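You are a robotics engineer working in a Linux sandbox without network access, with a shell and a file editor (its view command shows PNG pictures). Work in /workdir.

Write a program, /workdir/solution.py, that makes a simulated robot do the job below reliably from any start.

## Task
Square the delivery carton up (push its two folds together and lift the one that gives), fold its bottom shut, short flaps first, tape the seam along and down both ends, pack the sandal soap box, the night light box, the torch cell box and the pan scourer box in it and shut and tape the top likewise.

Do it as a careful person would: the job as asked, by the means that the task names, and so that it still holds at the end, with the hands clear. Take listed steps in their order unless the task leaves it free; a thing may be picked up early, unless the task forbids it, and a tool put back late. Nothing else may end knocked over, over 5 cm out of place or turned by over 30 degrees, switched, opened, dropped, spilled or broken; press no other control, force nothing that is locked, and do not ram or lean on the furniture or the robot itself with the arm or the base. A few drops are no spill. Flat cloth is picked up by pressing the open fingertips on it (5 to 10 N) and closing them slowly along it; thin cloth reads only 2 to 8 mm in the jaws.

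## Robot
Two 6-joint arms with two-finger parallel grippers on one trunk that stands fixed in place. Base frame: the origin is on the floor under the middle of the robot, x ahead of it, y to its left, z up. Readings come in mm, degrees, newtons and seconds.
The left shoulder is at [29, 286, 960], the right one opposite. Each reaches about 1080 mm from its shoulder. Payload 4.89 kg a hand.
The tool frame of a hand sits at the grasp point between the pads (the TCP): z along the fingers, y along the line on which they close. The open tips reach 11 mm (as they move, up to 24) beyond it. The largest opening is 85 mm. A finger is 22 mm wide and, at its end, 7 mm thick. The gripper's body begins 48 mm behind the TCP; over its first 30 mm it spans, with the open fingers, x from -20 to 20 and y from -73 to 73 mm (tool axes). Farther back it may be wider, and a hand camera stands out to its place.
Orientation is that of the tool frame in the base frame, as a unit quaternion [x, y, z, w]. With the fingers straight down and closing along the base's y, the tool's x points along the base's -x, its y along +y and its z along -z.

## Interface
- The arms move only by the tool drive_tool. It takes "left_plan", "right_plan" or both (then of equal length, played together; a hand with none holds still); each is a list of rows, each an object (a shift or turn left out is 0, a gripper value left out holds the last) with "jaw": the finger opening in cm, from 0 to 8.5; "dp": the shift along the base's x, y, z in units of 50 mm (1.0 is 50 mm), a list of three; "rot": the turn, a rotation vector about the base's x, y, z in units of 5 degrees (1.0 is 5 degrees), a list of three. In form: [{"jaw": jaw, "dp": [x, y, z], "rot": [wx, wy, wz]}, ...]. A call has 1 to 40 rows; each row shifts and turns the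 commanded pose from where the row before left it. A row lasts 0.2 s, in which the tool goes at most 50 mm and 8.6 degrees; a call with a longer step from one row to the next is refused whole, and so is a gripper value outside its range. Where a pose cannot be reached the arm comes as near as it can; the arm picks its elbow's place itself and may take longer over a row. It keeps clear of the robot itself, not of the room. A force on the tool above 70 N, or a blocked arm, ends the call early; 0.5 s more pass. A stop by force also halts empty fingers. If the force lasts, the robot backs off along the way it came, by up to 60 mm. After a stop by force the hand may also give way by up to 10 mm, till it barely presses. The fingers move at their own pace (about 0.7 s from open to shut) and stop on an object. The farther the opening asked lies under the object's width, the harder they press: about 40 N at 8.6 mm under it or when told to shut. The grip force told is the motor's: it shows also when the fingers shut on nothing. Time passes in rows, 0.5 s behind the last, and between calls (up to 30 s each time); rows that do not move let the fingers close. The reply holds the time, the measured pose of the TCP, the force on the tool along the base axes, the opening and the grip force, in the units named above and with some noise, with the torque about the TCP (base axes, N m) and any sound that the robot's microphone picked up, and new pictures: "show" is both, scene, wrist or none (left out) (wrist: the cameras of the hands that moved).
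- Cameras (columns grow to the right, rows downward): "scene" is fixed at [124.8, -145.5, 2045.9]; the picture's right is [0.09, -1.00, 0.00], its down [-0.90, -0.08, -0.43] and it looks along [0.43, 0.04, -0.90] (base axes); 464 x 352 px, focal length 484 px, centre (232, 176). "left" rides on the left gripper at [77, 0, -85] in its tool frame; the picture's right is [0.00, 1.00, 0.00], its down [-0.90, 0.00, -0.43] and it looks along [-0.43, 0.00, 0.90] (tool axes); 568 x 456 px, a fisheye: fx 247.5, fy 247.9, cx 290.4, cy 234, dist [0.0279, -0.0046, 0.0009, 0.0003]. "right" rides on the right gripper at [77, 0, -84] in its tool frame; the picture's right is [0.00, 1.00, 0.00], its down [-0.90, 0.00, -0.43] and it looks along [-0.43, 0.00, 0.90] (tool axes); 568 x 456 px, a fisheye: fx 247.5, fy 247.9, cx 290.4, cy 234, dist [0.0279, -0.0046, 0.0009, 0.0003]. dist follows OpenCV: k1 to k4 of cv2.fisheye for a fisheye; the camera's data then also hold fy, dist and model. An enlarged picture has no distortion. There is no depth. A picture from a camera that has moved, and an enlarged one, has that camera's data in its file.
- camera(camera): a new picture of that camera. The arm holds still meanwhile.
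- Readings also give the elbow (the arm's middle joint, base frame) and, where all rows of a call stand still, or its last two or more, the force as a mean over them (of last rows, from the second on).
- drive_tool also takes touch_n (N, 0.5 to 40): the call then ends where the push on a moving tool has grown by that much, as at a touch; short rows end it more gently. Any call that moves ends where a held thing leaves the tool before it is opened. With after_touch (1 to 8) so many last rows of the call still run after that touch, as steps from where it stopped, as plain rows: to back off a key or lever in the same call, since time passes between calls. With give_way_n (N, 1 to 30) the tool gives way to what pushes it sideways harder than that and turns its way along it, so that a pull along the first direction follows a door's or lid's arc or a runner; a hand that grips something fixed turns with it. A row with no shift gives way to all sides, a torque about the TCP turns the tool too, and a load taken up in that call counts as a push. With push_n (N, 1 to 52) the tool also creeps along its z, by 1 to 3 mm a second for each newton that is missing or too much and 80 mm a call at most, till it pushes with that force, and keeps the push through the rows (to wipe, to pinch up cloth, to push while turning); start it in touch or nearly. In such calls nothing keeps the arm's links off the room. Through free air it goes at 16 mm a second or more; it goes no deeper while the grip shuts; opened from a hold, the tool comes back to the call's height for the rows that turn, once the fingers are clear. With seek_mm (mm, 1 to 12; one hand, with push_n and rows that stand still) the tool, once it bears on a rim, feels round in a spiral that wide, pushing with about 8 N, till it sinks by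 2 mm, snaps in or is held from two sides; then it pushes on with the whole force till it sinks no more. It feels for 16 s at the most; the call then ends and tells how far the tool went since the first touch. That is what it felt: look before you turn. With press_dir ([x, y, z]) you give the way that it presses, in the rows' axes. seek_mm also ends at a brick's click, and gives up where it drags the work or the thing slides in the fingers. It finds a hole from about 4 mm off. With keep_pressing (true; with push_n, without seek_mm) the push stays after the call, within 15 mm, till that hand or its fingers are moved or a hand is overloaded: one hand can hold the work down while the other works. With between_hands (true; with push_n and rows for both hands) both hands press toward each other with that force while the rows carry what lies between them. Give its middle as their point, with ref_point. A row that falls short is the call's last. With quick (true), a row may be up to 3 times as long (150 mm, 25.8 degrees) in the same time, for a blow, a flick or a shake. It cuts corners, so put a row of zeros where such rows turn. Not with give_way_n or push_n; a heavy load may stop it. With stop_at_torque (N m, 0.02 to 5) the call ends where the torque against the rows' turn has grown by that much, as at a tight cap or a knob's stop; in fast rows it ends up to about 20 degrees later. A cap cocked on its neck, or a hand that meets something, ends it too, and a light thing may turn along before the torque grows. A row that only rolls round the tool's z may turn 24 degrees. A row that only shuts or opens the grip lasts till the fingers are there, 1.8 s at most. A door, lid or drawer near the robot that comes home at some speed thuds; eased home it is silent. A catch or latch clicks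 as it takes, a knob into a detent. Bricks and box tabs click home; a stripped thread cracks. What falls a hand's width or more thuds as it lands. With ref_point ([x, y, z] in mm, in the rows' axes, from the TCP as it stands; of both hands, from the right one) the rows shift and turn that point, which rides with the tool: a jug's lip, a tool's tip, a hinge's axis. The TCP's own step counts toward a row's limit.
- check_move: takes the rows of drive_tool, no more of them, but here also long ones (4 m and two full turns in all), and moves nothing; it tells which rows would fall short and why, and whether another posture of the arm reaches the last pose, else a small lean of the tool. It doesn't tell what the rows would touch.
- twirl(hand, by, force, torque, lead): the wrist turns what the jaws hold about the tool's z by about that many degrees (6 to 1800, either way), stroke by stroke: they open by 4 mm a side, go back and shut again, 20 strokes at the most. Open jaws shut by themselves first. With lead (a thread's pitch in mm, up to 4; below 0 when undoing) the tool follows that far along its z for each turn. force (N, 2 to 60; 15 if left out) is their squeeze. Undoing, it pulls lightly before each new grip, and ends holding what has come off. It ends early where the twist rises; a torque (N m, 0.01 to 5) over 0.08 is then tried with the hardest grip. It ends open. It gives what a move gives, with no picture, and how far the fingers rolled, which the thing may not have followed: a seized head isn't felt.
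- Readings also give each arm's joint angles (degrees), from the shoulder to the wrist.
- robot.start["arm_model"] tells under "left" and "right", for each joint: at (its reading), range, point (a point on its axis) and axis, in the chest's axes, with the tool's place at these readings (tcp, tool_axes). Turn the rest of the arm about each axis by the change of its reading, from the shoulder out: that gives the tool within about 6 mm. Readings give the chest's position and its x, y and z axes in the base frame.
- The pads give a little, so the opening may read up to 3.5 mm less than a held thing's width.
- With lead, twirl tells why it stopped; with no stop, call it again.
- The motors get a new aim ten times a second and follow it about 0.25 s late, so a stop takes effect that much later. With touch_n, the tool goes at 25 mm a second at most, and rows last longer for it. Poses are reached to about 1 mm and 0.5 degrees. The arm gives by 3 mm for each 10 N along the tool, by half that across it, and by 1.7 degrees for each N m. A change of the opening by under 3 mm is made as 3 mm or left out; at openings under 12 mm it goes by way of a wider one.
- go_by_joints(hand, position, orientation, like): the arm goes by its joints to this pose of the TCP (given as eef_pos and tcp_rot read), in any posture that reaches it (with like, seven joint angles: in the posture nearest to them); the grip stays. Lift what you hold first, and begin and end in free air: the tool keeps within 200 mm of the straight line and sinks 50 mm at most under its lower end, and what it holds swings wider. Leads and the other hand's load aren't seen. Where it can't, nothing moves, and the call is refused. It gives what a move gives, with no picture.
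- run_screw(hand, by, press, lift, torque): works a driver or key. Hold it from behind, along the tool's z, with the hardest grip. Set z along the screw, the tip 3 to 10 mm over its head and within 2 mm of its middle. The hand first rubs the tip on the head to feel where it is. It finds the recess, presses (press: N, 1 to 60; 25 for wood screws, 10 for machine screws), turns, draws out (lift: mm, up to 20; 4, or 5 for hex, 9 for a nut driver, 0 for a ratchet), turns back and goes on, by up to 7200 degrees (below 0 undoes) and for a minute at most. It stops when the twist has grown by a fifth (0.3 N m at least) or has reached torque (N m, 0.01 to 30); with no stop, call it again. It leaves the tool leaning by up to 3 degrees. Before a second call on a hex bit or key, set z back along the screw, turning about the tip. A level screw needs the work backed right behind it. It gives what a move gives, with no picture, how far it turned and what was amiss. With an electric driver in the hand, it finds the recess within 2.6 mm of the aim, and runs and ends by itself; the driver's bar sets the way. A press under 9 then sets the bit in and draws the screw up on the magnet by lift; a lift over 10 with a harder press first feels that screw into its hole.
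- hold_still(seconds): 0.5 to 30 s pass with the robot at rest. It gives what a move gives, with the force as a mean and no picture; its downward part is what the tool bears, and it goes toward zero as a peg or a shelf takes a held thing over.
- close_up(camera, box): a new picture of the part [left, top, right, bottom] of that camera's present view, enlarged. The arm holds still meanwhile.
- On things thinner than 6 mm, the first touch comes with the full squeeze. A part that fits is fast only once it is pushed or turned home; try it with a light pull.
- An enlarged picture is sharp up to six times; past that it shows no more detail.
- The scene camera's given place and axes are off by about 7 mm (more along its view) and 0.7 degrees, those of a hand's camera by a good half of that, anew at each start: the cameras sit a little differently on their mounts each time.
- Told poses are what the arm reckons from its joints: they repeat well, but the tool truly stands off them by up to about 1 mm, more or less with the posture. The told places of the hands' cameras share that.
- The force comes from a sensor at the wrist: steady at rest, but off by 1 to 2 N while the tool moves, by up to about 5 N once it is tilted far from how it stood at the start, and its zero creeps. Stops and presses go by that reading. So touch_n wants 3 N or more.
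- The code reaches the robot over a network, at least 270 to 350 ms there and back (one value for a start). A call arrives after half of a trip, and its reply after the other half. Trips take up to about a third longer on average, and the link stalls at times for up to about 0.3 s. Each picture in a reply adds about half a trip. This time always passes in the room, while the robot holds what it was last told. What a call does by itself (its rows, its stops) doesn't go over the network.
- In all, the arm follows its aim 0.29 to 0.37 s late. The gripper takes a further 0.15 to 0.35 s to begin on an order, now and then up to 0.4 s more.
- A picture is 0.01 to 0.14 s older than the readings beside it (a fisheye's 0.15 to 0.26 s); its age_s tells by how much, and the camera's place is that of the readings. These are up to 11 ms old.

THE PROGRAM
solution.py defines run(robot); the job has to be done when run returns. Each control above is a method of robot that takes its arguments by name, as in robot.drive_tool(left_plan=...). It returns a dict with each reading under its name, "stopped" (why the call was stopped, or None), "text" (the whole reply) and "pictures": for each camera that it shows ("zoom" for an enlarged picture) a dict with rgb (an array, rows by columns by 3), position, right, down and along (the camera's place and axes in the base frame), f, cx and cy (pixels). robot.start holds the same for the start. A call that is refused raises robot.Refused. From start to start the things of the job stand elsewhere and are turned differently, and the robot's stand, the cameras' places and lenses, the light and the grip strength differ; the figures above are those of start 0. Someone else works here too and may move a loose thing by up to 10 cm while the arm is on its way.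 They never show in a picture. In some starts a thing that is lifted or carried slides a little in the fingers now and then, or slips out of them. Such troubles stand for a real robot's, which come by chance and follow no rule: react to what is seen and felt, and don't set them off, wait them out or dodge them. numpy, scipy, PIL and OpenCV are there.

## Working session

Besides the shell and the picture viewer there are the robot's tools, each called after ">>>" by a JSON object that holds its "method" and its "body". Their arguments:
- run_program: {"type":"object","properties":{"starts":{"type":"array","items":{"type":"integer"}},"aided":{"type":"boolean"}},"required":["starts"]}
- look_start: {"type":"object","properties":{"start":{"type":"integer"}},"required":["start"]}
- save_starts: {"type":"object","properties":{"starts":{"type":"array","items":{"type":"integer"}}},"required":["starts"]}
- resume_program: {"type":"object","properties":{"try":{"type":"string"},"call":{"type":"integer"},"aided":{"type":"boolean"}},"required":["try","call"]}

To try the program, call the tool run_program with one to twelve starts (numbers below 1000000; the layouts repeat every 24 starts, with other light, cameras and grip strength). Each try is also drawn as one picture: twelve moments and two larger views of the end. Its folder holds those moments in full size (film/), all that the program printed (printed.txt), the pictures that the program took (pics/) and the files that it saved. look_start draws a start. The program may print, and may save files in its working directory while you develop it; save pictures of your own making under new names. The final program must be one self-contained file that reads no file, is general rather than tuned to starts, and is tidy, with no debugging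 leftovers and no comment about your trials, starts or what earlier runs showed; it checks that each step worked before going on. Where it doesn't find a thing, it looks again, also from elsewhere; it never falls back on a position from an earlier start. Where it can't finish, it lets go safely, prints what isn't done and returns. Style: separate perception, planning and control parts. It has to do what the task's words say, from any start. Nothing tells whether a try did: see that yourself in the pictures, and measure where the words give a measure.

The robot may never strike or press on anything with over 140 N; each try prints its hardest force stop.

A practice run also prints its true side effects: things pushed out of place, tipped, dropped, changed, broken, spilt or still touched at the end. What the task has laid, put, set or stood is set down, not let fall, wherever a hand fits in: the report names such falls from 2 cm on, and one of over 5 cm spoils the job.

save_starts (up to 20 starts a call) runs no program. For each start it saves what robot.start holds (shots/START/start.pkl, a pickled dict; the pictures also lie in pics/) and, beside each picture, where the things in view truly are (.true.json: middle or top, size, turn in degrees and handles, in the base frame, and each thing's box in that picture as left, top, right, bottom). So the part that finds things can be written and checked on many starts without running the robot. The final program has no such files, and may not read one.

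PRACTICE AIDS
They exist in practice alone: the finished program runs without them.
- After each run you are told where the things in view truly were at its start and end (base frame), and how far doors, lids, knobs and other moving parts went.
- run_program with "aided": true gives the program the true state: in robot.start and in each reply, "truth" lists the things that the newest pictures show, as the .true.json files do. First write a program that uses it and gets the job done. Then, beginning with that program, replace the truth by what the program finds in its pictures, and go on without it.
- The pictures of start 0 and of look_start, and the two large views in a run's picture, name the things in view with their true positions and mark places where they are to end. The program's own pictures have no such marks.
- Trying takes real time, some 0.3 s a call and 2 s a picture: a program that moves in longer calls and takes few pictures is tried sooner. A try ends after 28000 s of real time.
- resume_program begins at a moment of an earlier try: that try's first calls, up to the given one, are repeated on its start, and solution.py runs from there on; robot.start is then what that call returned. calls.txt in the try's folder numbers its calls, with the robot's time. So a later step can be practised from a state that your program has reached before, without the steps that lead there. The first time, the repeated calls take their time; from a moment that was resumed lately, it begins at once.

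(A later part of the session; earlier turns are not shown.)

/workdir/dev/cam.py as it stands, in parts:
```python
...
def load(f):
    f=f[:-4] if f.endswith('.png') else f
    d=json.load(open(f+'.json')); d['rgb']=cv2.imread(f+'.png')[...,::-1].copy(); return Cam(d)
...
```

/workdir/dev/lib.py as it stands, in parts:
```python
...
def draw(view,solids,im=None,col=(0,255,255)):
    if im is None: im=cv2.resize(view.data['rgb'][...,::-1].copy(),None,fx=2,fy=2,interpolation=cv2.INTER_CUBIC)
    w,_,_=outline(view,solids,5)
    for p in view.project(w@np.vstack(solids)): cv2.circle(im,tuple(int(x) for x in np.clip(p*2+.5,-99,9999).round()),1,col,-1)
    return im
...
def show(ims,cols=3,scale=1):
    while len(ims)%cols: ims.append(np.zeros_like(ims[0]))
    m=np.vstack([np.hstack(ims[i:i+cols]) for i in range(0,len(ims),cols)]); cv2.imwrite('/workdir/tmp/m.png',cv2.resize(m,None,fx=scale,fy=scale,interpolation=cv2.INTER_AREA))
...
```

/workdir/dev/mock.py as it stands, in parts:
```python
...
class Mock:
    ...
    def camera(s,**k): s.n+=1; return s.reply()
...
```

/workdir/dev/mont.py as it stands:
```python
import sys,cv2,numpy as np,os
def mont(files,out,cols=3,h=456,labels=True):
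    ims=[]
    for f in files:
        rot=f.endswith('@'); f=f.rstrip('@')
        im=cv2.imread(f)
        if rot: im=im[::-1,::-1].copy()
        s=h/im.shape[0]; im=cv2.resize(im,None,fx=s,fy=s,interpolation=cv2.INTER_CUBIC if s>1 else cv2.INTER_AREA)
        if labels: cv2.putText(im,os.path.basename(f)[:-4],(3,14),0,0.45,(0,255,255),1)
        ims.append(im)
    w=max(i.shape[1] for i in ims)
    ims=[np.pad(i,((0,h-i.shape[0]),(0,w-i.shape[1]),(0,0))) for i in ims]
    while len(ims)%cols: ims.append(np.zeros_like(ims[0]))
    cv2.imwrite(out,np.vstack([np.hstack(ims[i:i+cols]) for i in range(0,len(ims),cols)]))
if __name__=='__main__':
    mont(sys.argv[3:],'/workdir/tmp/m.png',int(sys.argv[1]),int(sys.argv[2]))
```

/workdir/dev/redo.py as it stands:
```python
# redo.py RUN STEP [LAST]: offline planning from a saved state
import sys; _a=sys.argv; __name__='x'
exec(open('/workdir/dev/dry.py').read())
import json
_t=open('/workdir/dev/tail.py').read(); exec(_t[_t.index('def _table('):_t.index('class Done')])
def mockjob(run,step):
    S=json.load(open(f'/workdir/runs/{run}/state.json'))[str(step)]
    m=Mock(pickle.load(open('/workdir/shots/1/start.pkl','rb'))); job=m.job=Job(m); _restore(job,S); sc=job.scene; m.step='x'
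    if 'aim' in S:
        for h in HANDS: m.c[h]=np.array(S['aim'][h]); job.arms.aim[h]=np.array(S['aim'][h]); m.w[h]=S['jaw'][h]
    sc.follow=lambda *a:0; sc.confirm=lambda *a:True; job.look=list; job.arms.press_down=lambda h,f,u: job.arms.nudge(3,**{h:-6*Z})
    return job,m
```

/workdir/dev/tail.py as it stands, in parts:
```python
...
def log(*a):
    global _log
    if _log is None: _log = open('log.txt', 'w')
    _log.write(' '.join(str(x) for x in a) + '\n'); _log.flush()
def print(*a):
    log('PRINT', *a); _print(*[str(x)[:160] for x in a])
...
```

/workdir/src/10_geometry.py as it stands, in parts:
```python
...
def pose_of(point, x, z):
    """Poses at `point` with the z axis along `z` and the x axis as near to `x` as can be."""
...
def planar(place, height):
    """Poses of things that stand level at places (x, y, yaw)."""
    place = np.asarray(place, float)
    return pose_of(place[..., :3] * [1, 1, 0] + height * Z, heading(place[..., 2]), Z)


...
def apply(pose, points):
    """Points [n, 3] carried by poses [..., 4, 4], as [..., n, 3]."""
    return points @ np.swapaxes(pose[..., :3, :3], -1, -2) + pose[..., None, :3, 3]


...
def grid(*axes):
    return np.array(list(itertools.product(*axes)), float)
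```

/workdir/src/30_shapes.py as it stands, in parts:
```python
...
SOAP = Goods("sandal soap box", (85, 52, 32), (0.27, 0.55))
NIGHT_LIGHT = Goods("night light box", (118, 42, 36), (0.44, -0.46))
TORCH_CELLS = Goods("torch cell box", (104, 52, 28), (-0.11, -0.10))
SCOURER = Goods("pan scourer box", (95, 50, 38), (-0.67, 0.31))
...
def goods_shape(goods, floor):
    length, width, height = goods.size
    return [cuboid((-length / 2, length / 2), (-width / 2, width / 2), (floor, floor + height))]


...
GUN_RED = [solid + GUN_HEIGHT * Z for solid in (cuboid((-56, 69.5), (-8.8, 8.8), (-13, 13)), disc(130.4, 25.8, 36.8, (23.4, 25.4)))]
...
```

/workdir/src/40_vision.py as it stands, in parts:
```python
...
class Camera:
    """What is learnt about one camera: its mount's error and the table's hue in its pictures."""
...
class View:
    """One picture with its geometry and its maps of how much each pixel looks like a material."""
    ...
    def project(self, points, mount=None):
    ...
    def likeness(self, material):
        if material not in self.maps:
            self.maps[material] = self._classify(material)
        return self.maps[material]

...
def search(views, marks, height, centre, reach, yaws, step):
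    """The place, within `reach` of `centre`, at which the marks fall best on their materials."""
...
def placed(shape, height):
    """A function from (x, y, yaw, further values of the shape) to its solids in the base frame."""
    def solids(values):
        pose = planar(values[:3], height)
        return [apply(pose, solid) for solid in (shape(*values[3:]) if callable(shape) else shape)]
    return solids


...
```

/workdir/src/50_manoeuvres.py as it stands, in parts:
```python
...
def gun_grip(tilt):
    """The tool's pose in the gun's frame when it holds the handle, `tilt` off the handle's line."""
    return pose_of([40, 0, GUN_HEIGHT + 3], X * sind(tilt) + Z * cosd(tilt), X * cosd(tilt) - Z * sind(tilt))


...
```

```bash
cd /workdir; grep -n -B12 -A14 "PRINT Could" runs/038_start27/log.txt | cut -c1-190; echo; grep -v " cam " runs/038_start37/log.txt | sed -n '/== 2/,$p' | head -24 | cut -c1-190
```

```text
393-    locate carton [ 366.3 -143.1  -70.     2.1    0.3  -22.8  -19.7] share 0.92 moved 0.6 spread [0.5 0.4 0.2 0.9 1.1 0.6 1.2] TRUE [ 439. -117.  792.  -70.]
394-== 12 pack the sandal soap box (call 273, t 824)
395-  274 t828 travel:1531 r10 L[365.8 246.8 986.9] F[-1.   1.2  0.8] w85/0 R[ 430.5 -560.1 1180.3] F[-0.3 -0.4 -0.6] w85/0 
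396-  275 cam left
397-    locate sandal soap box [381.5 128.2  -3.9] share 0.65 moved 6.2 spread [0.9 1.  2.2] TRUE [380. 127. 760.  -5.]
398-  276 t831 travel:1531 r10 L[385.1 128.2 856.9] F[0.7 0.9 1.2] w70/0 R[ 429.6 -560.1 1180.1] F[-0.2 -0.5 -0.3] w85/0 
399-  277 cam left
400-    locate sandal soap box [380.9 125.4  -3.1] share 0.65 moved 3.2 spread [0.8 0.7 1.5] TRUE [380. 127. 760.  -5.]
401-    confirm True [381.6 127.   -4.9] []
402-  278 t836 pack:1950 r9 L[384.9 127.7 781.9] F[0.5 0.7 1.4] w70/0 
403-  279 t838 pack:1952 r3 L[384.9 127.6 782.1] F[-0.4  1.7  2.5] w52/21 
404-  280 t840 pack:1957 r8 L[384.8 127.5 861.7] F[0.1 1.  0.5] w47/0 stopped in row 7 (left hand): the held thing left the tool; the commanded pose is now the 
405:PRINT Could not pack the sandal soap box: what the left hand held has slipped out
406-  281 t842 release:1520 r3 L[384.7 127.6 861.8] F[0.4 1.  0.6] w85/0 
407-  282 t844 back_off:1620 r4 L[384.8 127.8 882.3] F[0.1 1.3 0.4] w85/0 
408-  283 t847 back_off:1620 r5 L[384.8 127.7 921.8] F[0.2 1.1 0.5] w85/0 
409-  284 t850 back_off:1620 r6 L[384.6 127.9 981.6] F[0.4 1.  0.6] w85/0 
410-== 12 pack the sandal soap box (call 284, t 850)
411-  285 t853 travel:1531 r10 L[371.5 246.4 987.4] F[-1.3  1.2  0.5] w85/0 R[ 429.5 -560.  1180.1] F[-0.7 -0.9 -0.2] w85/0 
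412-  286 cam left
413-    locate sandal soap box [380.6 130.2  -2.7] share 0.57 moved 4.2 spread [1.  1.  2.3] TRUE [380. 129. 760.  -5.]
414-  287 t857 travel:1531 r10 L[384.  130.  856.4] F[0.1 1.2 1.2] w70/0 R[ 430.9 -560.1 1180.3] F[-0.6 -0.5  0. ] w85/0 
415-  288 cam left
416-    locate sandal soap box [381.1 127.5  -3.6] share 0.59 moved 3.0 spread [0.8 0.8 1.7] TRUE [380. 129. 760.  -5.]
417-    confirm True [381.2 128.7  -5.4] []
418-  289 t861 pack:1950 r8 L[384.4 128.5 782.2] F[0.5 0.8 1. ] w70/0 
419-  290 t864 pack:1952 r3 L[384.3 128.5 782.4] F[0.5 0.6 1.1] w52/21 

== 2 make room round the carton (call 28, t 69)
    place for carton [ 323.5 -179.6  -60. ]
  29 t76 travel:1531 r25 L[ 315.2 -290.5  893.8] F[ 0.6 -0.2 -0.4] w60/0 R[ 566.1 -278.9  894.3] F[0.2 1.  0.4] w60/0 
    locate carton [ 366.9 -288.5    2.8] share 0.99 moved 1.1 spread [0.3 0.3 0.1] TRUE [ 366. -288.  742.    3.]
    confirm True [ 366.9 -288.5    2.8] []
  32 t79 make_room:1686 r5 L[ 317.7 -290.9  786.4] F[-1.   0.1 -0.2] w60/0 R[ 566.9 -278.   785.7] F[0.4 0.2 0. ] w60/0 
  33 t81 make_room:1687 r6 L[ 317.6 -291.   772.8] F[ 0.1 -0.4 -0.7] w60/0 R[ 567.3 -278.   772.6] F[0.3 1.3 1.1] w60/0 
  34 t88 make_room:1688 r32 L[ 299.1 -136.3  773.2] F[-0.3 -0.2 -0.2] w60/0 R[ 424.1 -352.1  772.9] F[ 1.2  0.7 -0.5] w60/0 
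  35 t90 make_room:1689 r5 L[ 299.2 -136.1  895.2] F[ 0.5 -0.9 -1.2] w60/0 R[ 424.  -352.1  894.8] F[0.2 1.5 0.6] w60/0 
  36 t93 travel:1531 r8 L[ 208.6 -199.4  952.5] F[-1.4 -1.7 -0.7] w85/0 R[ 309.5 -395.2  952.1] F[1.3 0.9 1.3] w85/0 
    locate carton [ 364.9 -292.1    2.5] share 0.66 moved 216.1 spread [0.4 0.4 0.2] TRUE [ 366. -288.  742.    3.]
    place for carton [ 342.4 -200.5  -40. ]
  39 t101 travel:1531 r21 L[ 314.  -293.7  895. ] F[-0.3 -0.3 -0.5] w60/0 R[ 565.  -283.8  894. ] F[-0.3  0.   0.5] w60/0 
    locate carton [ 366.9 -288.6    2.8] share 0.98 moved 4.4 spread [0.3 0.3 0.1] TRUE [ 366. -288.  742.    3.]
    confirm True [ 366.5 -288.6    2.9] []
  42 t104 make_room:1686 r5 L[ 317.  -291.8  785.7] F[ 0.   0.2 -0.8] w60/0 R[ 566.3 -278.5  786.9] F[0.5 0.2 0.4] w60/0 
  43 t106 make_room:1687 r6 L[ 316.9 -292.   772.1] F[ 0.2 -0.4 -0.6] w60/0 R[ 566.4 -278.8  773. ] F[-0.1  0.9  0.4] w60/0 
  44 t111 make_room:1688 r24 L[ 304.8 -168.7  772.3] F[ 0.1 -0.8 -0.7] w60/0 R[ 496.2 -329.4  773.1] F[0.6 0.9 0.2] w60/0 
  45 t113 make_room:1689 r5 L[ 305.  -168.8  893.9] F[ 0.6  0.4 -0.8] w60/0 R[ 495.8 -328.9  895. ] F[0.2 0.7 0.6] w60/0 
  46 t116 travel:1531 r7 L[ 281.1 -238.8  978.2] F[-0.2 -1.3 -0.1] w85/0 R[ 344.8 -401.9  950.3] F[0.9 0.9 1.3] w85/0 
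    locate carton [ 365.2 -289.1    2.7] share 0.99 moved 157.1 spread [0.3 0.4 0.1] TRUE [ 366. -288.  742.    3.]
    place for carton [ 342.7 -197.4  -40. ]
  49 t121 travel:1531 r11 L[ 315.  -291.8  894.3] F[ 0.1 -0.1 -0.8] w60/0 R[ 564.5 -279.3  893.9] F[0.4 0.3 0. ] w60/0 
    locate carton [ 366.9 -288.5    2.8] share 0.99 moved 2.0 spread [0.3 0.3 0.1] TRUE [ 366. -288.  742.    3.]
```

```bash
cd /workdir && grep -h "  height" runs/038_*/log.txt; grep -v " cam " runs/038_start37/log.txt | sed -n '1,/== 1/p' | grep -v discover | cut -c1-190 | head -14; grep -v " cam " runs/038_start45/log.txt | sed -n '/== 1 /,/== 2 /p' | cut -c1-170 | head -20
```

```text
    height 741.0 
    height 740.1 
    height 740.7 
    height 745.6 
    height 740.4 
    height 739.5 
== 0 find the things (call 0, t 0)
  1 t2 find_things:1650 r6 L[ 557.2   63.7 1149.1] F[-0.1 -0.3 -1.3] w85/0 R[ 559.4 -503.1 1149.9] F[0.4 0.4 0. ] w85/0 
  2 t4 survey_views:1540 r4 L[ 559.8  119.6 1150.1] F[ 0.6 -0.8 -0.2] w85/0 R[ 559.6 -440.4 1150.1] F[0.4 0.2 0.4] w85/0 
  5 t8 survey_views:1540 r14 L[ 579.6   -0.1 1090.2] F[-0.4  0.5 -0.8] w85/0 R[ 579.4 -340.  1090.1] F[0.3 0.3 0.9] w85/0 
  8 t15 survey_views:1540 r26 L[ 580.    -0.4 1089.8] F[ 0.1 -0.1 -1.1] w85/0 R[ 579.4 -359.3 1090.1] F[0.7 0.4 0.1] w85/0 
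  12 t30 travel:1531 r14 L[ 357.7 -128.9  867.6] F[ 0.   0.2 -0.2] w60/0 R[ 429.7 -560.1 1180.5] F[ 0.8  0.2 -0.1] w85/0 
  13 t32 find_things:1664 r7 L[ 358.6 -128.2  783.1] F[-0.2 -0.3 -0.4] w60/0 
  14 t36 find_things:1665 r25 L[ 358.8 -129.   764.1] F[-0.3  0.7 -0.4] w60/0 stopped in row 12 (left hand): the force on the tool changed by as much as was asked; the 
  15 t37 find_things:1667 r0 L[ 358.7 -129.1  764.1] F[-0.3  0.6 -0.4] w60/0 R[ 430.  -560.  1180.4] F[ 1.   0.2 -0.2] w85/0 
    height 745.6 
      carton [ 366.1 -288.1    2.7]  
      tape gun [ 347.1 -630.3   17.2] TRUE [ 348. -630.  769.   17.] 
      tray [484.   84.3 169. ] TRUE [483.  83. 747. 169.] 
      leaflet [ 739.9 -291.7  -90. ] TRUE [ 745. -292.  873.  -91.] 
== 1 make the tape gun ready (call 16, t 43)
    place for tape gun [ 401.9 -645.    18. ]
  17 t49 travel:1531 r26 L[ 429.7  329.8 1180. ] F[-0.1 -1.1  0.4] w85/0 R[ 416.7 -603.9  856.6] F[ 0.1 -0.1  0.5] w50/0 
    locate tape gun [ 400.5 -605.2    3.5] share 0.74 moved 2.3 spread [0.5 0.5 0.3] TRUE [ 403. -605.  769.    3.]
    confirm True [ 400.5 -605.2    3.5] []
  19 t55 pick_gun:1824 r9 R[ 439.8 -603.2  771.5] F[-0.4 -0.3  0.1] w50/0 
  20 t57 pick_gun:1826 r3 R[ 439.7 -603.2  771.5] F[-1.   0.3  2.3] w22/31 
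  21 t60 pick_gun:1832 r10 R[ 439.3 -603.8  880.9] F[-0.5 -0.3 -4.1] w22/30 
    gun in hand None
PRINT Could not make the tape gun ready: the tape gun sits askew in the fingers
  23 t62 back_off:1620 r4 R[ 439.3 -603.3  901. ] F[-0.7 -0.5 -4.4] w22/30 
  24 t65 back_off:1620 r5 R[ 439.3 -603.5  941.1] F[-0.3 -0.4 -4.8] w22/31 
  25 t69 back_off:1620 r6 R[ 439.3 -603.7 1000.7] F[-0.6  0.  -4.2] w22/31 
  26 t71 travel:1531 r6 L[ 429.8  329.7 1180. ] F[ 0.  -0.7  0.5] w85/0 R[ 440.7 -602.1  881.3] F[-0.7 -0.9 -3.4] w22/30 
    gun in hand None
  28 t74 put_gun:1852 r8 R[ 440.3 -603.2  797.1] F[-0.8 -0.5 -0.7] w22/31 
  29 t78 put_gun:1853 r12 R[ 440.9 -603.6  771.6] F[-0.9 -0.5  0.5] w22/31 stopped in row 12 (right hand): the force on the tool changed by as much as was asked; the
  30 t80 release:1520 r3 R[ 440.8 -603.5  771.7] F[-0.5 -0.4  0.5] w50/0 
  31 t83 put_gun:1856 r7 R[ 415.9 -604.5  861.5] F[-0.5 -0.1 -0.3] w51/0 
== 1 make the tape gun ready (call 31, t 83)
```

```bash
cd /workdir && grep -v " cam " runs/038_start45/log.txt | sed -n '/== 10 /,/PRINT/p' | grep -E "==|pack:19(6|7)|shut_flaps|release" | cut -c1-150 | head -60; ls runs/038_start45/pics | tail -60 | grep png | tr '\n' ' '
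```

```text
== 10 pack the torch cell box (call 220, t 684)
  233 t729 pack:1962 r13 L[ 595.7 -260.9  831. ] F[ 0.1 -1.  -2.3] w52/18 
  234 t734 pack:1964 r17 L[ 595.5 -261.   782. ] F[-0.4 -0.8 -2.4] w52/18 
  235 t736 release:1520 r3 L[ 595.5 -260.9  781.7] F[ 0.  -0.7 -0.2] w58/0 
  236 t739 pack:1967 r11 L[ 596.  -261.   978.6] F[-0.1 -0.8 -0.8] w58/0 
  239 t750 pack:1970 r18 L[ 550.6 -222.5  779.1] F[-0.3 -0.6 -0.3] w20/0 
  240 t754 pack:1972 r14 L[ 591.5 -256.1  779.2] F[-1.   0.2  0.2] w20/0 
  241 t758 pack:1973 r11 L[ 576.  -243.3  985.6] F[-0.2 -0.7 -1.4] w20/0 
== 11 pack the night light box (call 244, t 761)
  254 t795 pack:1962 r13 L[ 592.8 -259.1  839.2] F[-0.4 -0.7 -0.7] w42/14 
  255 t797 pack:1964 r17 L[ 592.8 -258.6  818.2] F[ 0.  -0.1 -0.3] w42/15 stopped in row 9 (left hand): the force on the tool changed by as much as wa
  256 t799 release:1520 r3 L[ 592.7 -258.5  818.2] F[-0.6  0.  -0.1] w48/0 
  257 t802 pack:1967 r10 L[ 592.9 -259.   986.1] F[-0.1 -0.4 -0.5] w48/0 
== 12 pack the sandal soap box (call 260, t 805)
  270 t836 pack:1962 r13 L[ 548.3 -219.5  833.6] F[-0.1 -0.6 -1.4] w55/30 
  271 t838 pack:1964 r17 L[ 548.5 -219.5  826.9] F[-0.7 -0.2  0.6] w54/29 stopped in row 5 (left hand): the force on the tool changed by as much as wa
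  272 t840 release:1520 r3 L[ 548.1 -219.6  826.7] F[-0.3 -0.6 -0.2] w58/0 
  273 t843 pack:1967 r10 L[ 547.4 -219.4  980.6] F[-0.5 -0.7 -0.3] w58/0 
== 13 pack the pan scourer box (call 276, t 846)
  286 t877 pack:1962 r10 L[ 573.8 -243.   875.9] F[-0.4 -0.8 -0.5] w49/14 
  287 t881 pack:1964 r17 L[ 574.1 -243.1  832.9] F[-0.3 -0.9 -0.1] w49/14 stopped in row 17 (left hand): the force on the tool changed by as much as w
  288 t883 release:1520 r3 L[ 574.1 -243.2  832.9] F[-0.5 -1.3 -0.5] w56/0 
  289 t886 pack:1967 r9 L[ 574.  -242.9  987.3] F[-0.4 -1.  -0.6] w56/0 
== 14 fold the top shut (call 292, t 889)
  296 t901 shut_flaps:1803 r7 L[ 466.3 -152.5  915.8] F[ 0.2 -0.2  0.9] w0/25 R[ 677.4 -338.3  914.7] F[-0.1 -1.1 -0.1] w0/23 
  297 t907 shut_flaps:1803 r24 L[ 523.  -202.9  855.6] F[-1.  -0.6  4.6] w0/21 R[ 620.6 -288.1  854.2] F[ 0.1 -0.5  4.4] w0/21 
  298 t910 shut_flaps:1805 r11 L[ 520.9 -200.6  845.9] F[ 1.7 -1.9  2.6] w0/21 R[ 625.1 -291.6  835.1] F[-1.8 -0.1  1.2] w0/21 stopped in row 9 (left 
  299 t922 shut_flaps:1806 r0 L[ 520.9 -200.5  845.7] F[ 1.5 -1.9  2.8] w0/21 R[ 625.2 -291.9  834.8] F[-0.4  1.1  1.8] w0/20 
  300 t927 shut_flaps:1807 r16 L[ 496.9 -178.6 1001.7] F[0.6 0.1 0.1] w0/25 R[ 645.1 -311.3 1002.7] F[-0.1 -1.6 -0.8] w0/23 
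  307 t940 shut_flaps:1811 r8 L[ 654.  -150.1  904.7] F[ 0.9 -0.1  1. ] w0/25 R[ 487.7 -341.5  905.5] F[-0.6 -2.6 -0.7] w0/25 
  308 t944 shut_flaps:1811 r15 L[ 623.3 -182.2  922.2] F[ 2.8  4.3 -0.7] w0/24 R[ 520.3 -308.5  923. ] F[-3.  -5.1 -2.6] w0/25 stopped in row 13 (righ
  309 t946 shut_flaps:1812 r7 L[ 642.3 -141.7  942.4] F[0.9 0.6 1. ] w0/24 R[ 499.7 -350.7  942.5] F[-1.1 -2.1 -1.4] w0/25 
299_left.png 306_left.png 307_right.png 309_left.png 311_left.png 316_left.png 323_left.png 324_right.png 326_left.png 328_left.png 333_left.png 340_left.png 341_right.png 343_left.png 344_right.png 352_left.png 353_right.png 355_left.png 356_right.png 364_left.png 365_right.png 373_left.png 374_right.png 376_left.png 377_right.png 385_left.png 386_right.png 396_right.png 400_right.png 402_right.png 
```

```bash
cd /workdir && cd runs/038_start45/pics && ls | grep png | awk -F_ '$1>270 && $1<312' | tr '\n' ' '; ls | grep png | head -16 | tr '\n' ' '; cd /workdir; P=runs/038_start45/pics; python3 dev/mont.py 3 480 $P/289_left.png $P/299_left.png $P/306_left.png $P/323_left.png $P/340_left.png $P/$(ls $P | grep right.png | sed -n 6p)
```

```text
277_left.png 283_left.png 289_left.png 290_right.png 292_left.png 294_left.png 299_left.png 306_left.png 307_right.png 309_left.png 311_left.png 000_left.png 000_right.png 000_scene.png 004_left.png 005_right.png 007_left.png 009_right.png 012_left.png 013_right.png 014_scene.png 024_right.png 030_right.png 037_right.png 045_right.png 051_right.png 053_right.png 
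```

View /workdir/tmp/m.png

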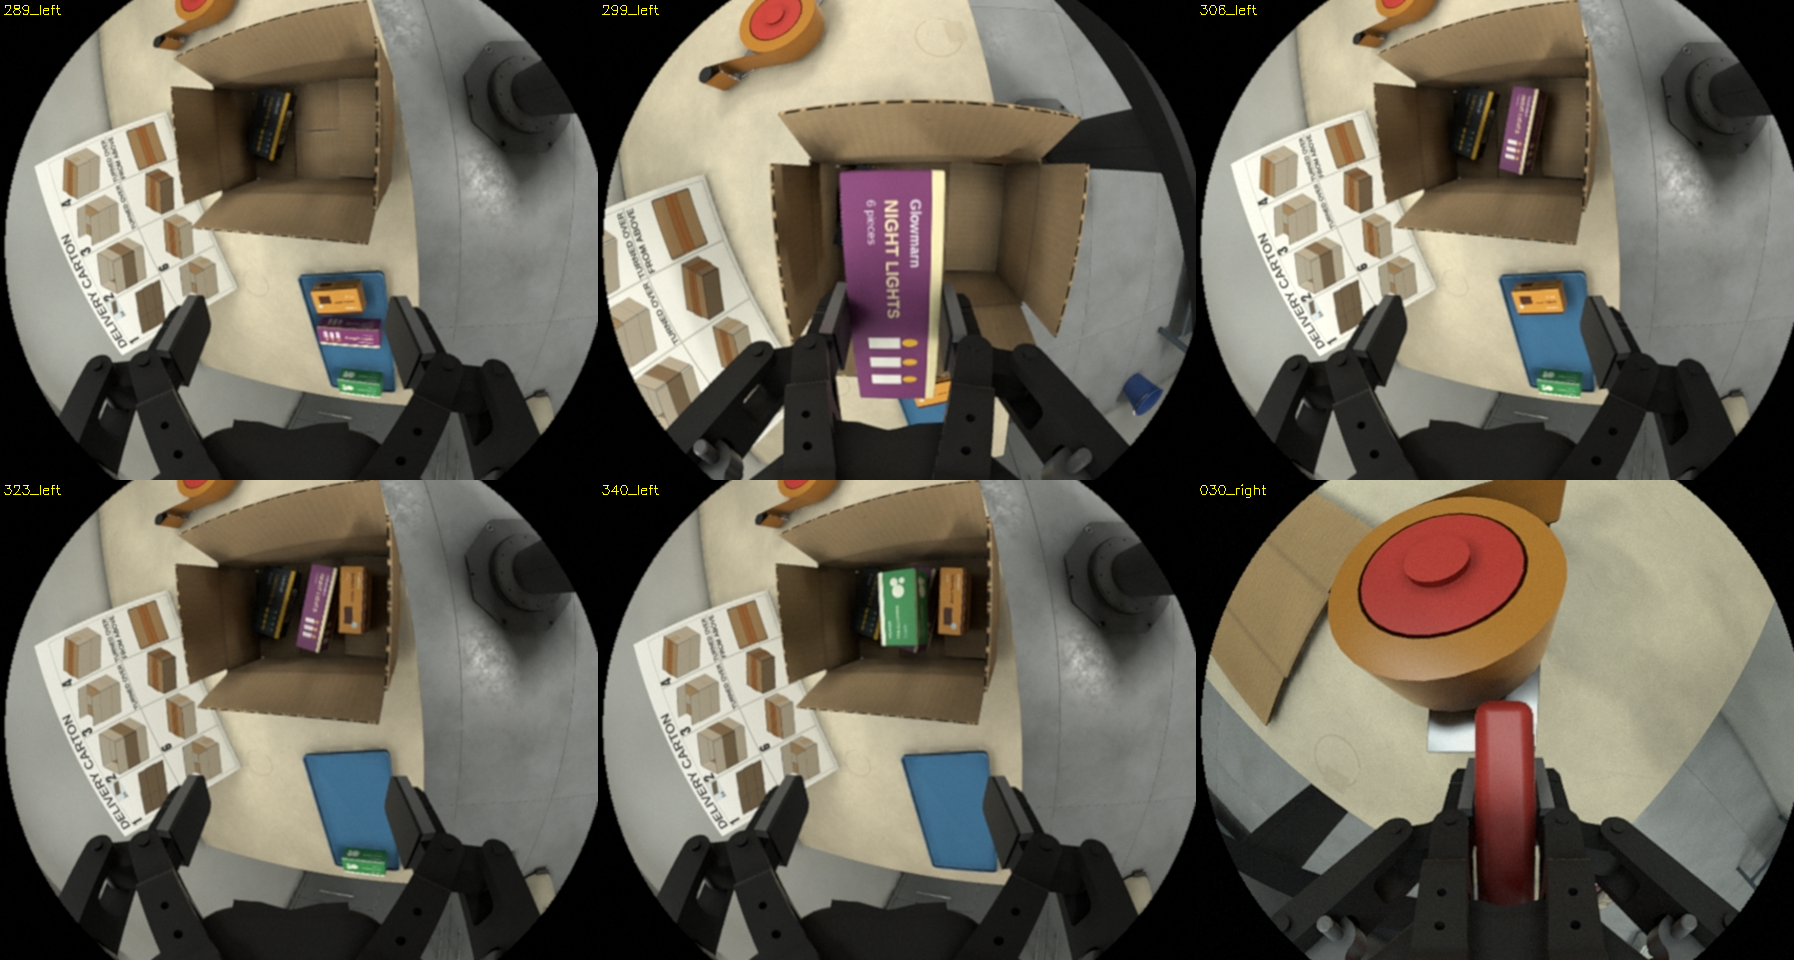

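```bash
cd /workdir && grep -h -A1 "locate .* box" runs/038_*/log.txt | grep -B1 confirm | grep -v "^--" | paste - - | sed 's/spread \[[^]]*\]//; s/ \+/ /g' | cut -c1-150; cat dev/data.py | head -20
```

```text
 locate torch cell box [544.6 158.4 81.1] share 0.77 moved 5.0 TRUE [543. 160. 758. 83.]	 confirm True [544. 158.4 82.2] []
 locate night light box [618.9 139.6 78.6] share 0.83 moved 1.4 TRUE [619. 140. 762. 79.]	 confirm True [619.2 139.4 78.5] []
 locate sandal soap box [697.1 137.1 85.1] share 0.56 moved 4.1 TRUE [697. 136. 760. 84.]	 confirm True [696.7 136.9 84.6] []
 locate pan scourer box [465.9 165.1 78.2] share 1.00 moved 2.0 TRUE [465. 165. 763. 78.]	 confirm True [465.3 165.1 78. ] []
 locate torch cell box [403.6 283.1 -6.1] share 0.73 moved 2.2 TRUE [403. 281. 758. -6.]	 confirm True [403.6 283. -5.9] []
 locate night light box [383.8 205. -12.7] share 0.64 moved 2.2 TRUE [383. 205. 762. -10.]	 confirm True [383.7 205.9 -10.6] []
 locate sandal soap box [380.9 125.4 -3.1] share 0.65 moved 3.2 TRUE [380. 127. 760. -5.]	 confirm True [381.6 127. -4.9] []
 locate sandal soap box [381.1 127.5 -3.6] share 0.59 moved 3.0 TRUE [380. 129. 760. -5.]	 confirm True [381.2 128.7 -5.4] []
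 locate pan scourer box [407. 360.2 -11.4] share 0.92 moved 1.4 TRUE [406. 360. 763. -11.]	 confirm True [406.9 359.9 -11.7] []
 locate torch cell box [792.9 146.8 92.5] share 0.91 moved 1.9 TRUE [792. 148. 758. 93.]	 confirm True [792.9 147.6 92.9] []
 locate night light box [869.7 140.4 89.1] share 0.98 moved 2.1 TRUE [870. 141. 762. 89.]	 confirm True [870.2 140.3 88.8] []
 locate sandal soap box [952.4 152. 94.1] share 0.52 moved 7.8 TRUE [948. 150. 760. 94.]	 confirm True [947.3 151.2 92.8] []
 locate pan scourer box [714.3 139.7 87.8] share 0.92 moved 3.0 TRUE [714. 139. 763. 88.]	 confirm True [714.9 139.2 87.8] []
 locate torch cell box [508.1 158.5 40.9] share 0.98 moved 4.3 TRUE [507. 161. 758. 42.]	 confirm True [508.1 159.1 41. ] []
 locate night light box [551.9 95.3 37.8] share 1.00 moved 0.7 TRUE [551. 96. 762. 38.]	 confirm True [551.6 95.2 37.7] []
 locate sandal soap box [611.9 38.3 43.3] share 0.63 moved 6.2 TRUE [607. 41. 760. 43.]	 confirm True [608. 42. 42.3] []
 locate pan scourer box [453.1 215.9 37. ] share 1.00 moved 1.7 TRUE [451. 216. 763. 37.]	 confirm True [452.5 215.8 36.7] []
 locate torch cell box [808.1 122.7 152.6] share 0.81 moved 11.9 TRUE [807. 123. 758. -27.]	 confirm False [816.3 114.7 153.8] []
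 locate night light box [761.5 56.7 146.6] share 0.67 moved 0.8 TRUE [762. 59. 762. -31.]	 confirm True [762.3 57.6 148. ] []
 locate sandal soap box [730.3 -18.5 153.7] share 0.63 moved 6.1 TRUE [731. -13. 760. -26.]	 confirm True [732.6 -13.3 154.1] []
 locate pan scourer box [836.6 195.1 -32.2] share 1.00 moved 3.9 TRUE [839. 195. 763. -32.]	 confirm True [836.9 195. -32.7] []
import json,glob,pickle,cv2,numpy as np
def pic(f):
    f=f[:-4] if f.endswith('.png') else f
    d=json.load(open(f+'.json')); d['rgb']=cv2.imread(f+'.png')[...,::-1].copy(); return d
GUNS={2:(651,-348,10),3:(439,-485,4),8:(753,-519,8)}
def truth(i):
    T={}
    for f in glob.glob(f'/workdir/shots/{i}/pics/*.true.json'):
        for t in json.load(open(f))['things']: T[t['name']]=t
    for f in glob.glob(f'/workdir/runs/023_start{i}/truth.pkl'):
        for l in pickle.load(open(f,'rb')):
            for t in l or []: T[t['name']]=t
    return T
```

```bash
cd /workdir && cat > dev/rv.py <<'EOF'
# run views: V=rviews(run); V[call] -> View (call numbers as in log.txt)
import sys; __name__='x'
exec(open('/workdir/dev/redo.py').read())
exec(open('/workdir/dev/plan.py').read().split('\n',2)[2])
import os
def rviews(run):
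    S=json.load(open(f'/workdir/runs/{run}/state.json')); S=S[max(S,key=int)]
    cams={k:Camera() for k in S['cams']}
    for k,(m,h) in S['cams'].items(): cams[k].mount,cams[k].table_hue=np.array(m),np.array(h)
    calls=[int(l.split()[0]) for l in open(f'/workdir/runs/{run}/log.txt') if re.match(r'  \d+ cam ',l)]
    files=[f for f in sorted(glob.glob(f'/workdir/runs/{run}/pics/*.png')) if not os.path.basename(f).startswith('000')]
    files=files[len(files)-len(calls):]
    class L(dict):
        def __missing__(s,c): f=files[calls.index(c)]; s[c]=View(pic(f),cams[f[:-4].split('_')[-1]]); return s[c]
    v=L(); v.calls=calls; return v
def logcalls(run,pat):
    "camera calls that precede log lines matching pat"
    out=[];cur=[];prev=False
    for l in open(f'/workdir/runs/{run}/log.txt'):
        if re.match(r'  \d+ cam ',l): cur=(cur if prev else [])+[int(l.split()[0])]; prev=True
        else:
            prev=False
            if re.search(pat,l): out.append((cur,l))
    return out
def nums(s): return np.array([float(x) for x in re.findall(r'-?\d+\.?\d*',s)])
def gray(a): return cv2.resize(cv2.cvtColor((a*255).astype(np.uint8),cv2.COLOR_GRAY2BGR),None,fx=2,fy=2)
def toolof(v): return v.told@np.linalg.inv(pose_of([77,0,-84.5],Y,[-0.43,0,0.9]))
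EOF
cat > tmp/a.py <<'EOF'
exec(open('/workdir/dev/rv.py').read())
ims=[]
for run in ('038_start36','038_start44','038_start45'):
    V=rviews(run); c,l=logcalls(run,'locate sandal')[1]; v=V[c[0]]; t=nums(l.split('TRUE')[1]); S=placed(goods_shape(SOAP,4),740)(t[[0,1,3]])
    p=v.project(S[0]).mean(0)*2; crop=lambda im:cv2.getRectSubPix(im,(360,360),tuple(p))
    ims+=[crop(draw(v,S)),crop(gray(v.likeness(SOAP)))]
V=rviews('038_start45'); v=V[22]; tool=toolof(v); S=[apply(tool@np.linalg.inv(gun_grip(80)),s) for s in GUN_RED]
r=lambda im:cv2.resize(im[:912,150:1062],(360,360),interpolation=cv2.INTER_AREA)
ims+=[r(draw(v,S)),r(gray(v.likeness('red')))]
show(ims,4)
EOF
OMP_NUM_THREADS=1 python3 tmp/a.py
```

```text
(no output)
```

View /workdir/tmp/m.png

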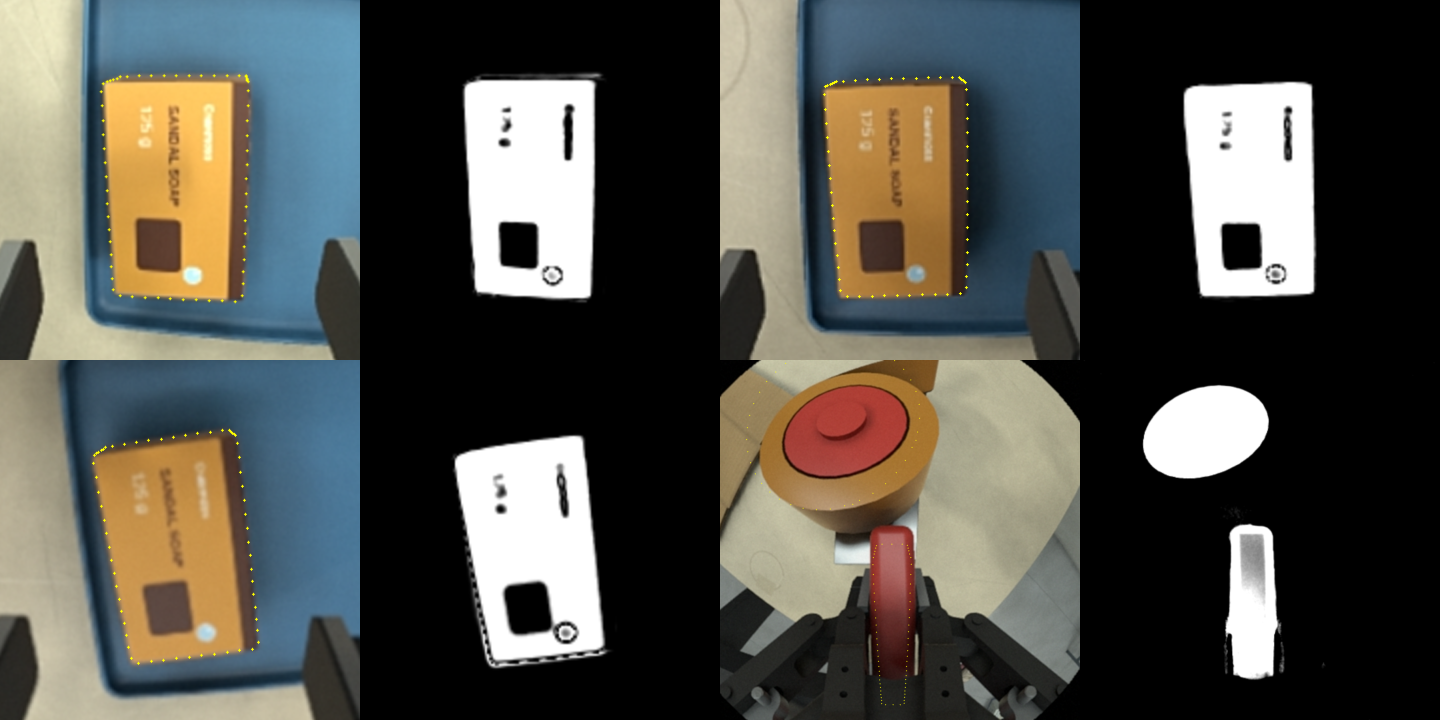

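```bash
cd /workdir && for r in 24 27 36 37 44 45; do echo "start $r: $(grep -m1 'pick_gun:1826' runs/038_start$r/log.txt | grep -o 'w2.*')"; grep -E "gun in hand|== (1|6|15|16) " runs/038_start$r/log.txt | sed 's/array//g; s/gun in hand//; s/(call.*//; s/ \+/ /g' | tr '\n' ';' | cut -c1-700; echo; done; grep -h "heard" runs/038_*/log.txt | sed 's/.*heard://' | sort | uniq -c
```

```text
start 24: w22/22 
== 1 make the tape gun ready ;== 6 tape the bottom ; (([ 1.4, -0.2, -1.4]), ([ 0. , -3.5, -0.1])); (([ 1.2, 0.2, -2. ]), ([-0. , -0.7, -0.1])); (([-0.1, 0.1, -1.8]), ([ 0. , -0.3, -0. ]));== 15 tape the top ; (([ 0.6, -0.3, -2.2]), ([ 0.1, -3.5, -0.1])); (([ 0.6, 0.2, -0.2]), ([-0. , -2.3, 0. ])); (([-0.7, -0. , -0.7]), ([ 0. , -1.8, -0. ]));== 16 put the tape gun back ;

start 27: w22/36 
== 1 make the tape gun ready ; (([-2.1, -0.2, -0.8]), ([ 0.1, -5.6, -0.1])); (([-0.7, -0.4, -1.3]), ([ 0.1, -2.5, -0.2]));== 6 tape the bottom ; (([ 2.1, -0.2, -1.8]), ([ 0. , -0.8, -0.1])); (([ 0.7, 0. , -0.7]), ([ 0. , -1. , 0.1])); (([-0.7, 0.1, -0.8]), ([ 0. , -0.5, 0. ]));== 15 tape the top ; (([ 2. , -0.1, -1.5]), ([ 0. , -0.8, -0.1])); (([ 0.9, 0.1, -1.3]), ([ 0. , -1.2, 0. ])); (([-1.8, 0. , 0.1]), ([ 0., -3., -0.]));== 16 put the tape gun back ; (([-1.3, 0.2, -1.5]), ([ 0. , -2.7, -0.1])); (([ 1. , 0.2, -2.4]), ([ 0. , -1.5, -0.1]));

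start 36: w22/37 
== 1 make the tape gun ready ;== 6 tape the bottom ; (([ 2.2, -0.4, -2.8]), ([ 0.1, -0.9, -0.2])); (([ 0.6, 0.1, -1.4]), ([-0. , -0.6, 0. ])); (([-0.6, 0.2, -0.6]), ([ 0. , -0.6, 0.1]));== 15 tape the top ; (([ 1.4, -0.1, -2.3]), ([ 0. , -1.2, -0.2])); (([ 1.3, -0.1, -1.5]), ([ 0. , -0.8, -0.1])); (([-0.9, 0.1, -1. ]), ([ 0. , -0.7, -0. ]));== 16 put the tape gun back ;

start 37: w22/38 
== 1 make the tape gun ready ; (([-0.2, 1. , -2.7]), ([-0. , -1.3, 0.2])); (([ 0.3, 0.2, -2.3]), ([ 0.1, -1.5, -0.1])); (([ 0.1, 0.8, -3.5]), ([-0. , -0.9, 0.1])); (([ 0.5, 0.3, -2.5]), ([-0. , -1.5, -0.1]));

start 44: w22/30 
== 1 make the tape gun ready ; (([-6.8, 0. , -2.8]), ([-0.1, -0.7, -0. ])); (([-0.6, 0.1, -2.5]), ([-0.1, -0.6, -0. ]));== 6 tape the bottom ; (([ 2.4, -0.3, -2. ]), ([ 0.1, -1. , -0.2])); (([-1.5, 0.1, -1.5]), ([ 0. , -2.3, -0. ])); (([ 0. , -0.2, -1.5]), ([ 0.1, -0.6, -0.2]));== 15 tape the top ; (([ 2.1, -0.2, -2.2]), ([ 0.1, -1.1, -0.2])); (([-4.5, 0.1, -1.5]), ([ 0. , -1.9, 0.1])); (([-0.1, -0.1, -0.8]), ([ 0.1, -0.9, -0.2]));== 16 put the tape gun back ; (([-10.2, -0.1, -1.5]), ([-0. , -0.3, -0.1])); (([-1.2, -0.1, -3.7]), ([-0. , -0.3, -0.1]));

start 45: w22/31 
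== 1 make the tape gun ready ; None; None;== 1 make the tape gun ready ; (([-0. , -0.1, -1.7]), ([ 0.1, -3.8, -0.2])); (([ 0.6, -0.1, -2.3]), ([ 0. , -1.2, 0. ]));== 6 tape the bottom ; (([ 2.1, -0.4, -2.8]), ([ 0.1, -1. , -0.3])); (([ 0.9, -0. , -1.3]), ([ 0., -1., 0.])); (([-0.7, 0.1, -0.9]), ([ 0. , -0.5, 0. ])); (([ 0.1, -0.1, -1.1]), ([ 0.1, -2.9, -0.1])); (([ 1.1, -0.1, -3.2]), ([ 0. , -1.8, -0.1]));

     45  rip 
     20  rip, rip 
     13  rip, rip, rip 
      5  rip, rip, rip, rip 
      1  rip, snap, rip 
      9  snap 
```

```bash
cd /workdir && grep -B3 -A3 "rip, snap" runs/038_*/log.txt | sed 's/.*log.txt.//' | cut -c1-130; grep -l "rip, snap" runs/038_*/log.txt; cat > tmp/a.py <<'EOF'
exec(open('/workdir/dev/rv.py').read())
np.set_printoptions(precision=2)
for run in ('038_start24','038_start27','038_start36','038_start44','038_start45'):
    V=rviews(run)
    out=[]
    for g in (SOAP,TORCH_CELLS,NIGHT_LIGHT,SCOURER):
        c,l=logcalls(run,'locate '+g.name)[1]; v=V[c[0]]; t=nums(l.split('TRUE')[1]); P=planar(t[[0,1,3]],744+g.size[2])
        best=[]
        for y in (g.size[1]/2-3.5,-g.size[1]/2+3.5):
            px=v.project(apply(P,grid(np.arange(-30,31,10),[y],[0]))).round().astype(int)
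            best.append(np.median(np.c_[v.hue[px[:,1],px[:,0]]-v.camera.table_hue,v.light[px[:,1],px[:,0]]],0))
        out.append(max(best,key=lambda b:np.linalg.norm(b[:2]-g.hue)))
    print(*out)
EOF
OMP_NUM_THREADS=1 python3 tmp/a.py
```

```text
      roller at [-90.    0.  178.7] lean 52 want 10.0 felt 7.5 offset [-2.2  0.   0.7]
  115 t387 new:2058 r4 R[ 497.3  -53.2 1071.5] F[ 2.1 -1.4  4. ] w22/22 
      roller at [-90.    0.  178.7] lean 52 want 10.0 felt 9.0 offset [-2.2  0.  -1.1]
  116 t394 travel:1531 r30 L[ 729.8 -231.2 1014.7] F[-1.2  0.4  0.4] w20/0 R[ 498.4  -53.7 1071.1] F[ 0.8 -1.4  2.4] w22/22 heard:
  117 t397 lay_tape:1930 r10 L[ 729.6 -231.4  945. ] F[-1.2  0.7  0.8] w20/0 
  118 t399 lay_tape:1931 r4 L[ 729.6 -231.2  944.5] F[-1.9  0.3  8.6] w20/0 
  119 t401 lay_tape:1931 r4 L[ 729.7 -231.2  944.3] F[-2.2  0.4 17.5] w20/0 
runs/038_start24/log.txt
[0.32 0.05 0.3 ] [0.15 0.94 0.89] [0.02 0.06 1.05] [-0.07 -0.02  1.11]
[0.27 0.26 0.54] [0.1  0.67 0.83] [ 0.32 -0.36  0.66] [-0.08 -0.06  1.37]
[0.33 0.06 0.34] [0.08 0.93 0.96] [ 0.   -0.17  1.03] [-0.05 -0.04  1.14]
[0.31 0.01 0.25] [0.17 1.06 0.65] [0.01 0.1  0.92] [-0.08 -0.01  1.03]
[ 0.24 -0.03  0.38] [0.15 0.96 0.83] [0.01 0.05 1.2 ] [-0.08 -0.02  0.99]
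```

```bash
cd /workdir && grep -E "heard|== (6|15) " runs/038_start24/log.txt | sed -E 's/ r[0-9]+ .* w22\/[0-9]+//' | tr '\n' ';'; echo; awk '$1>=116 && $1<=150' runs/038_start24/log.txt | grep -E "new:|lay_tape" | cut -c1-110 | tail -n +6; grep -n "cam" runs/038_start24/log.txt | awk '$2>130 && $2<160'
```

```text
== 6 tape the bottom (call 67, t 251);  103 t345 new:2058 heard: rip ;  105 t350 new:2058 heard: rip, rip ;  106 t355 new:2058 heard: rip ;  107 t358 new:2058 heard: rip ;  112 t377 new:2058 heard: rip, rip, rip, rip ;  114 t386 new:2058 heard: rip, rip, rip ;  116 t394 travel:1531 heard: rip, snap, rip ;  122 t410 new:2058 r28 R[ 481.7  -34.7 1056.3] F[-2.3  3.8 -4.9] w23/22 heard: rip, rip ;  125 t416 new:2058 r8 R[ 484.2  -37.1 1039.7] F[-3.7  4.2 -4.6] w24/22 heard: rip ;  126 t419 new:2058 r8 R[ 484.4  -36.8 1025.7] F[-3.1  4.  -4.7] w24/21 heard: rip ;  128 t424 new:2058 r10 R[ 502.1  -59.3 1045.3] F[-5.   6.5 -3.1] w24/22 heard: snap ;== 15 tape the top (call 285, t 890);  307 t956 new:2058 heard: rip ;  310 t963 new:2058 heard: rip, rip ;  311 t968 new:2058 heard: rip ;  312 t970 new:2058 heard: rip ;  313 t972 new:2058 heard: rip ;  317 t989 new:2058 heard: rip, rip, rip ;  320 t1000 new:2058 heard: rip, rip, rip ;  328 t1024 new:2058 heard: rip, rip ;  329 t1027 new:2058 heard: rip ;  332 t1033 new:2058 r8 R[462.2  39.4 951.4] F[-3.   5.5 -4.5] w23/22 heard: rip ;  333 t1036 new:2058 r10 R[480.1  18.4 971.5] F[-4.3  6.8 -3.2] w23/22 heard: snap ;
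  122 t410 new:2058 r28 R[ 481.7  -34.7 1056.3] F[-2.3  3.8 -4.9] w23/22 heard: rip, rip 
  123 t412 new:2058 r4 R[ 483.5  -36.5 1056.4] F[-3.2  4.5 -4.2] w24/21 
  124 t414 new:2058 r4 R[ 484.1  -36.9 1056.5] F[-3.2  5.1 -4.6] w24/22 
  125 t416 new:2058 r8 R[ 484.2  -37.1 1039.7] F[-3.7  4.2 -4.6] w24/22 heard: rip 
  126 t419 new:2058 r8 R[ 484.4  -36.8 1025.7] F[-3.1  4.  -4.7] w24/21 heard: rip 
  127 t421 new:2058 r4 R[ 484.6  -37.8 1025.8] F[-2.8  5.  -4.7] w24/22 
  128 t424 new:2058 r10 R[ 502.1  -59.3 1045.3] F[-5.   6.5 -3.1] w24/22 heard: snap 
  129 t426 lay_tape:1938 r7 R[ 489.2  -43.2 1044.8] F[ 2.1 -1.1 -5.3] w22/22 
  130 t429 lay_tape:1939 r12 R[ 492.9  -46.3 1166.2] F[ 2.  -0.9 -5.5] w22/22 
  131 t432 lay_tape:1940 r7 L[ 730.2 -231.7 1023.9] F[-0.9  0.5  0. ] w20/0 
200:  134 cam right
208:  140 cam left
209:  141 cam right
214:  143 cam left
215:  144 cam right
227:  154 cam left
228:  155 cam right
232:  157 cam left
233:  158 cam right
```

```bash
cd /workdir && grep -A26 -e "--- 116 " runs/038_start24/texts.txt | grep -vE "^(left|chest|time)" | head -16; cat > tmp/a.py <<'EOF'
exec(open('/workdir/dev/rv.py').read())
V=rviews('038_start24')
show([cv2.resize(V[c].data['rgb'][:270,130:450,::-1],None,fx=2.3,fy=2.3,interpolation=cv2.INTER_CUBIC) for c in (140,141)],2)
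EOF
OMP_NUM_THREADS=1 python3 tmp/a.py
```

```text
--- 116 ['stopped', 'text', 'time_s', 'chest position', 'chest axes', 'heard', 'truth', 'pictures']
right_eef_pos: [498.4, -53.7, 1071.1]
right_tcp_rot: [-0.432, 0.731, -0.295, 0.438]
right_ft_force: [0.8, -1.4, 2.4]
right_mean force: [0.89, -1.05, 3.13]
right_moment: [-0.6, -0.67, 0.18]
right_width: 21.9
right_finger_force: 21.9
right_joint angles: [41.9, 11.7, 0.0, 123.9, 190.7, 129.7, -40.5]
right_elbow: [120.0, -356.9, 1375.9]
right joints allow a turn about the tool's z of: [210.0, -130.0]
heard: rip, snap, rip
--- 122 ['stopped', 'text', 'time_s', 'chest position', 'chest axes', 'heard', 'truth', 'pictures']
```

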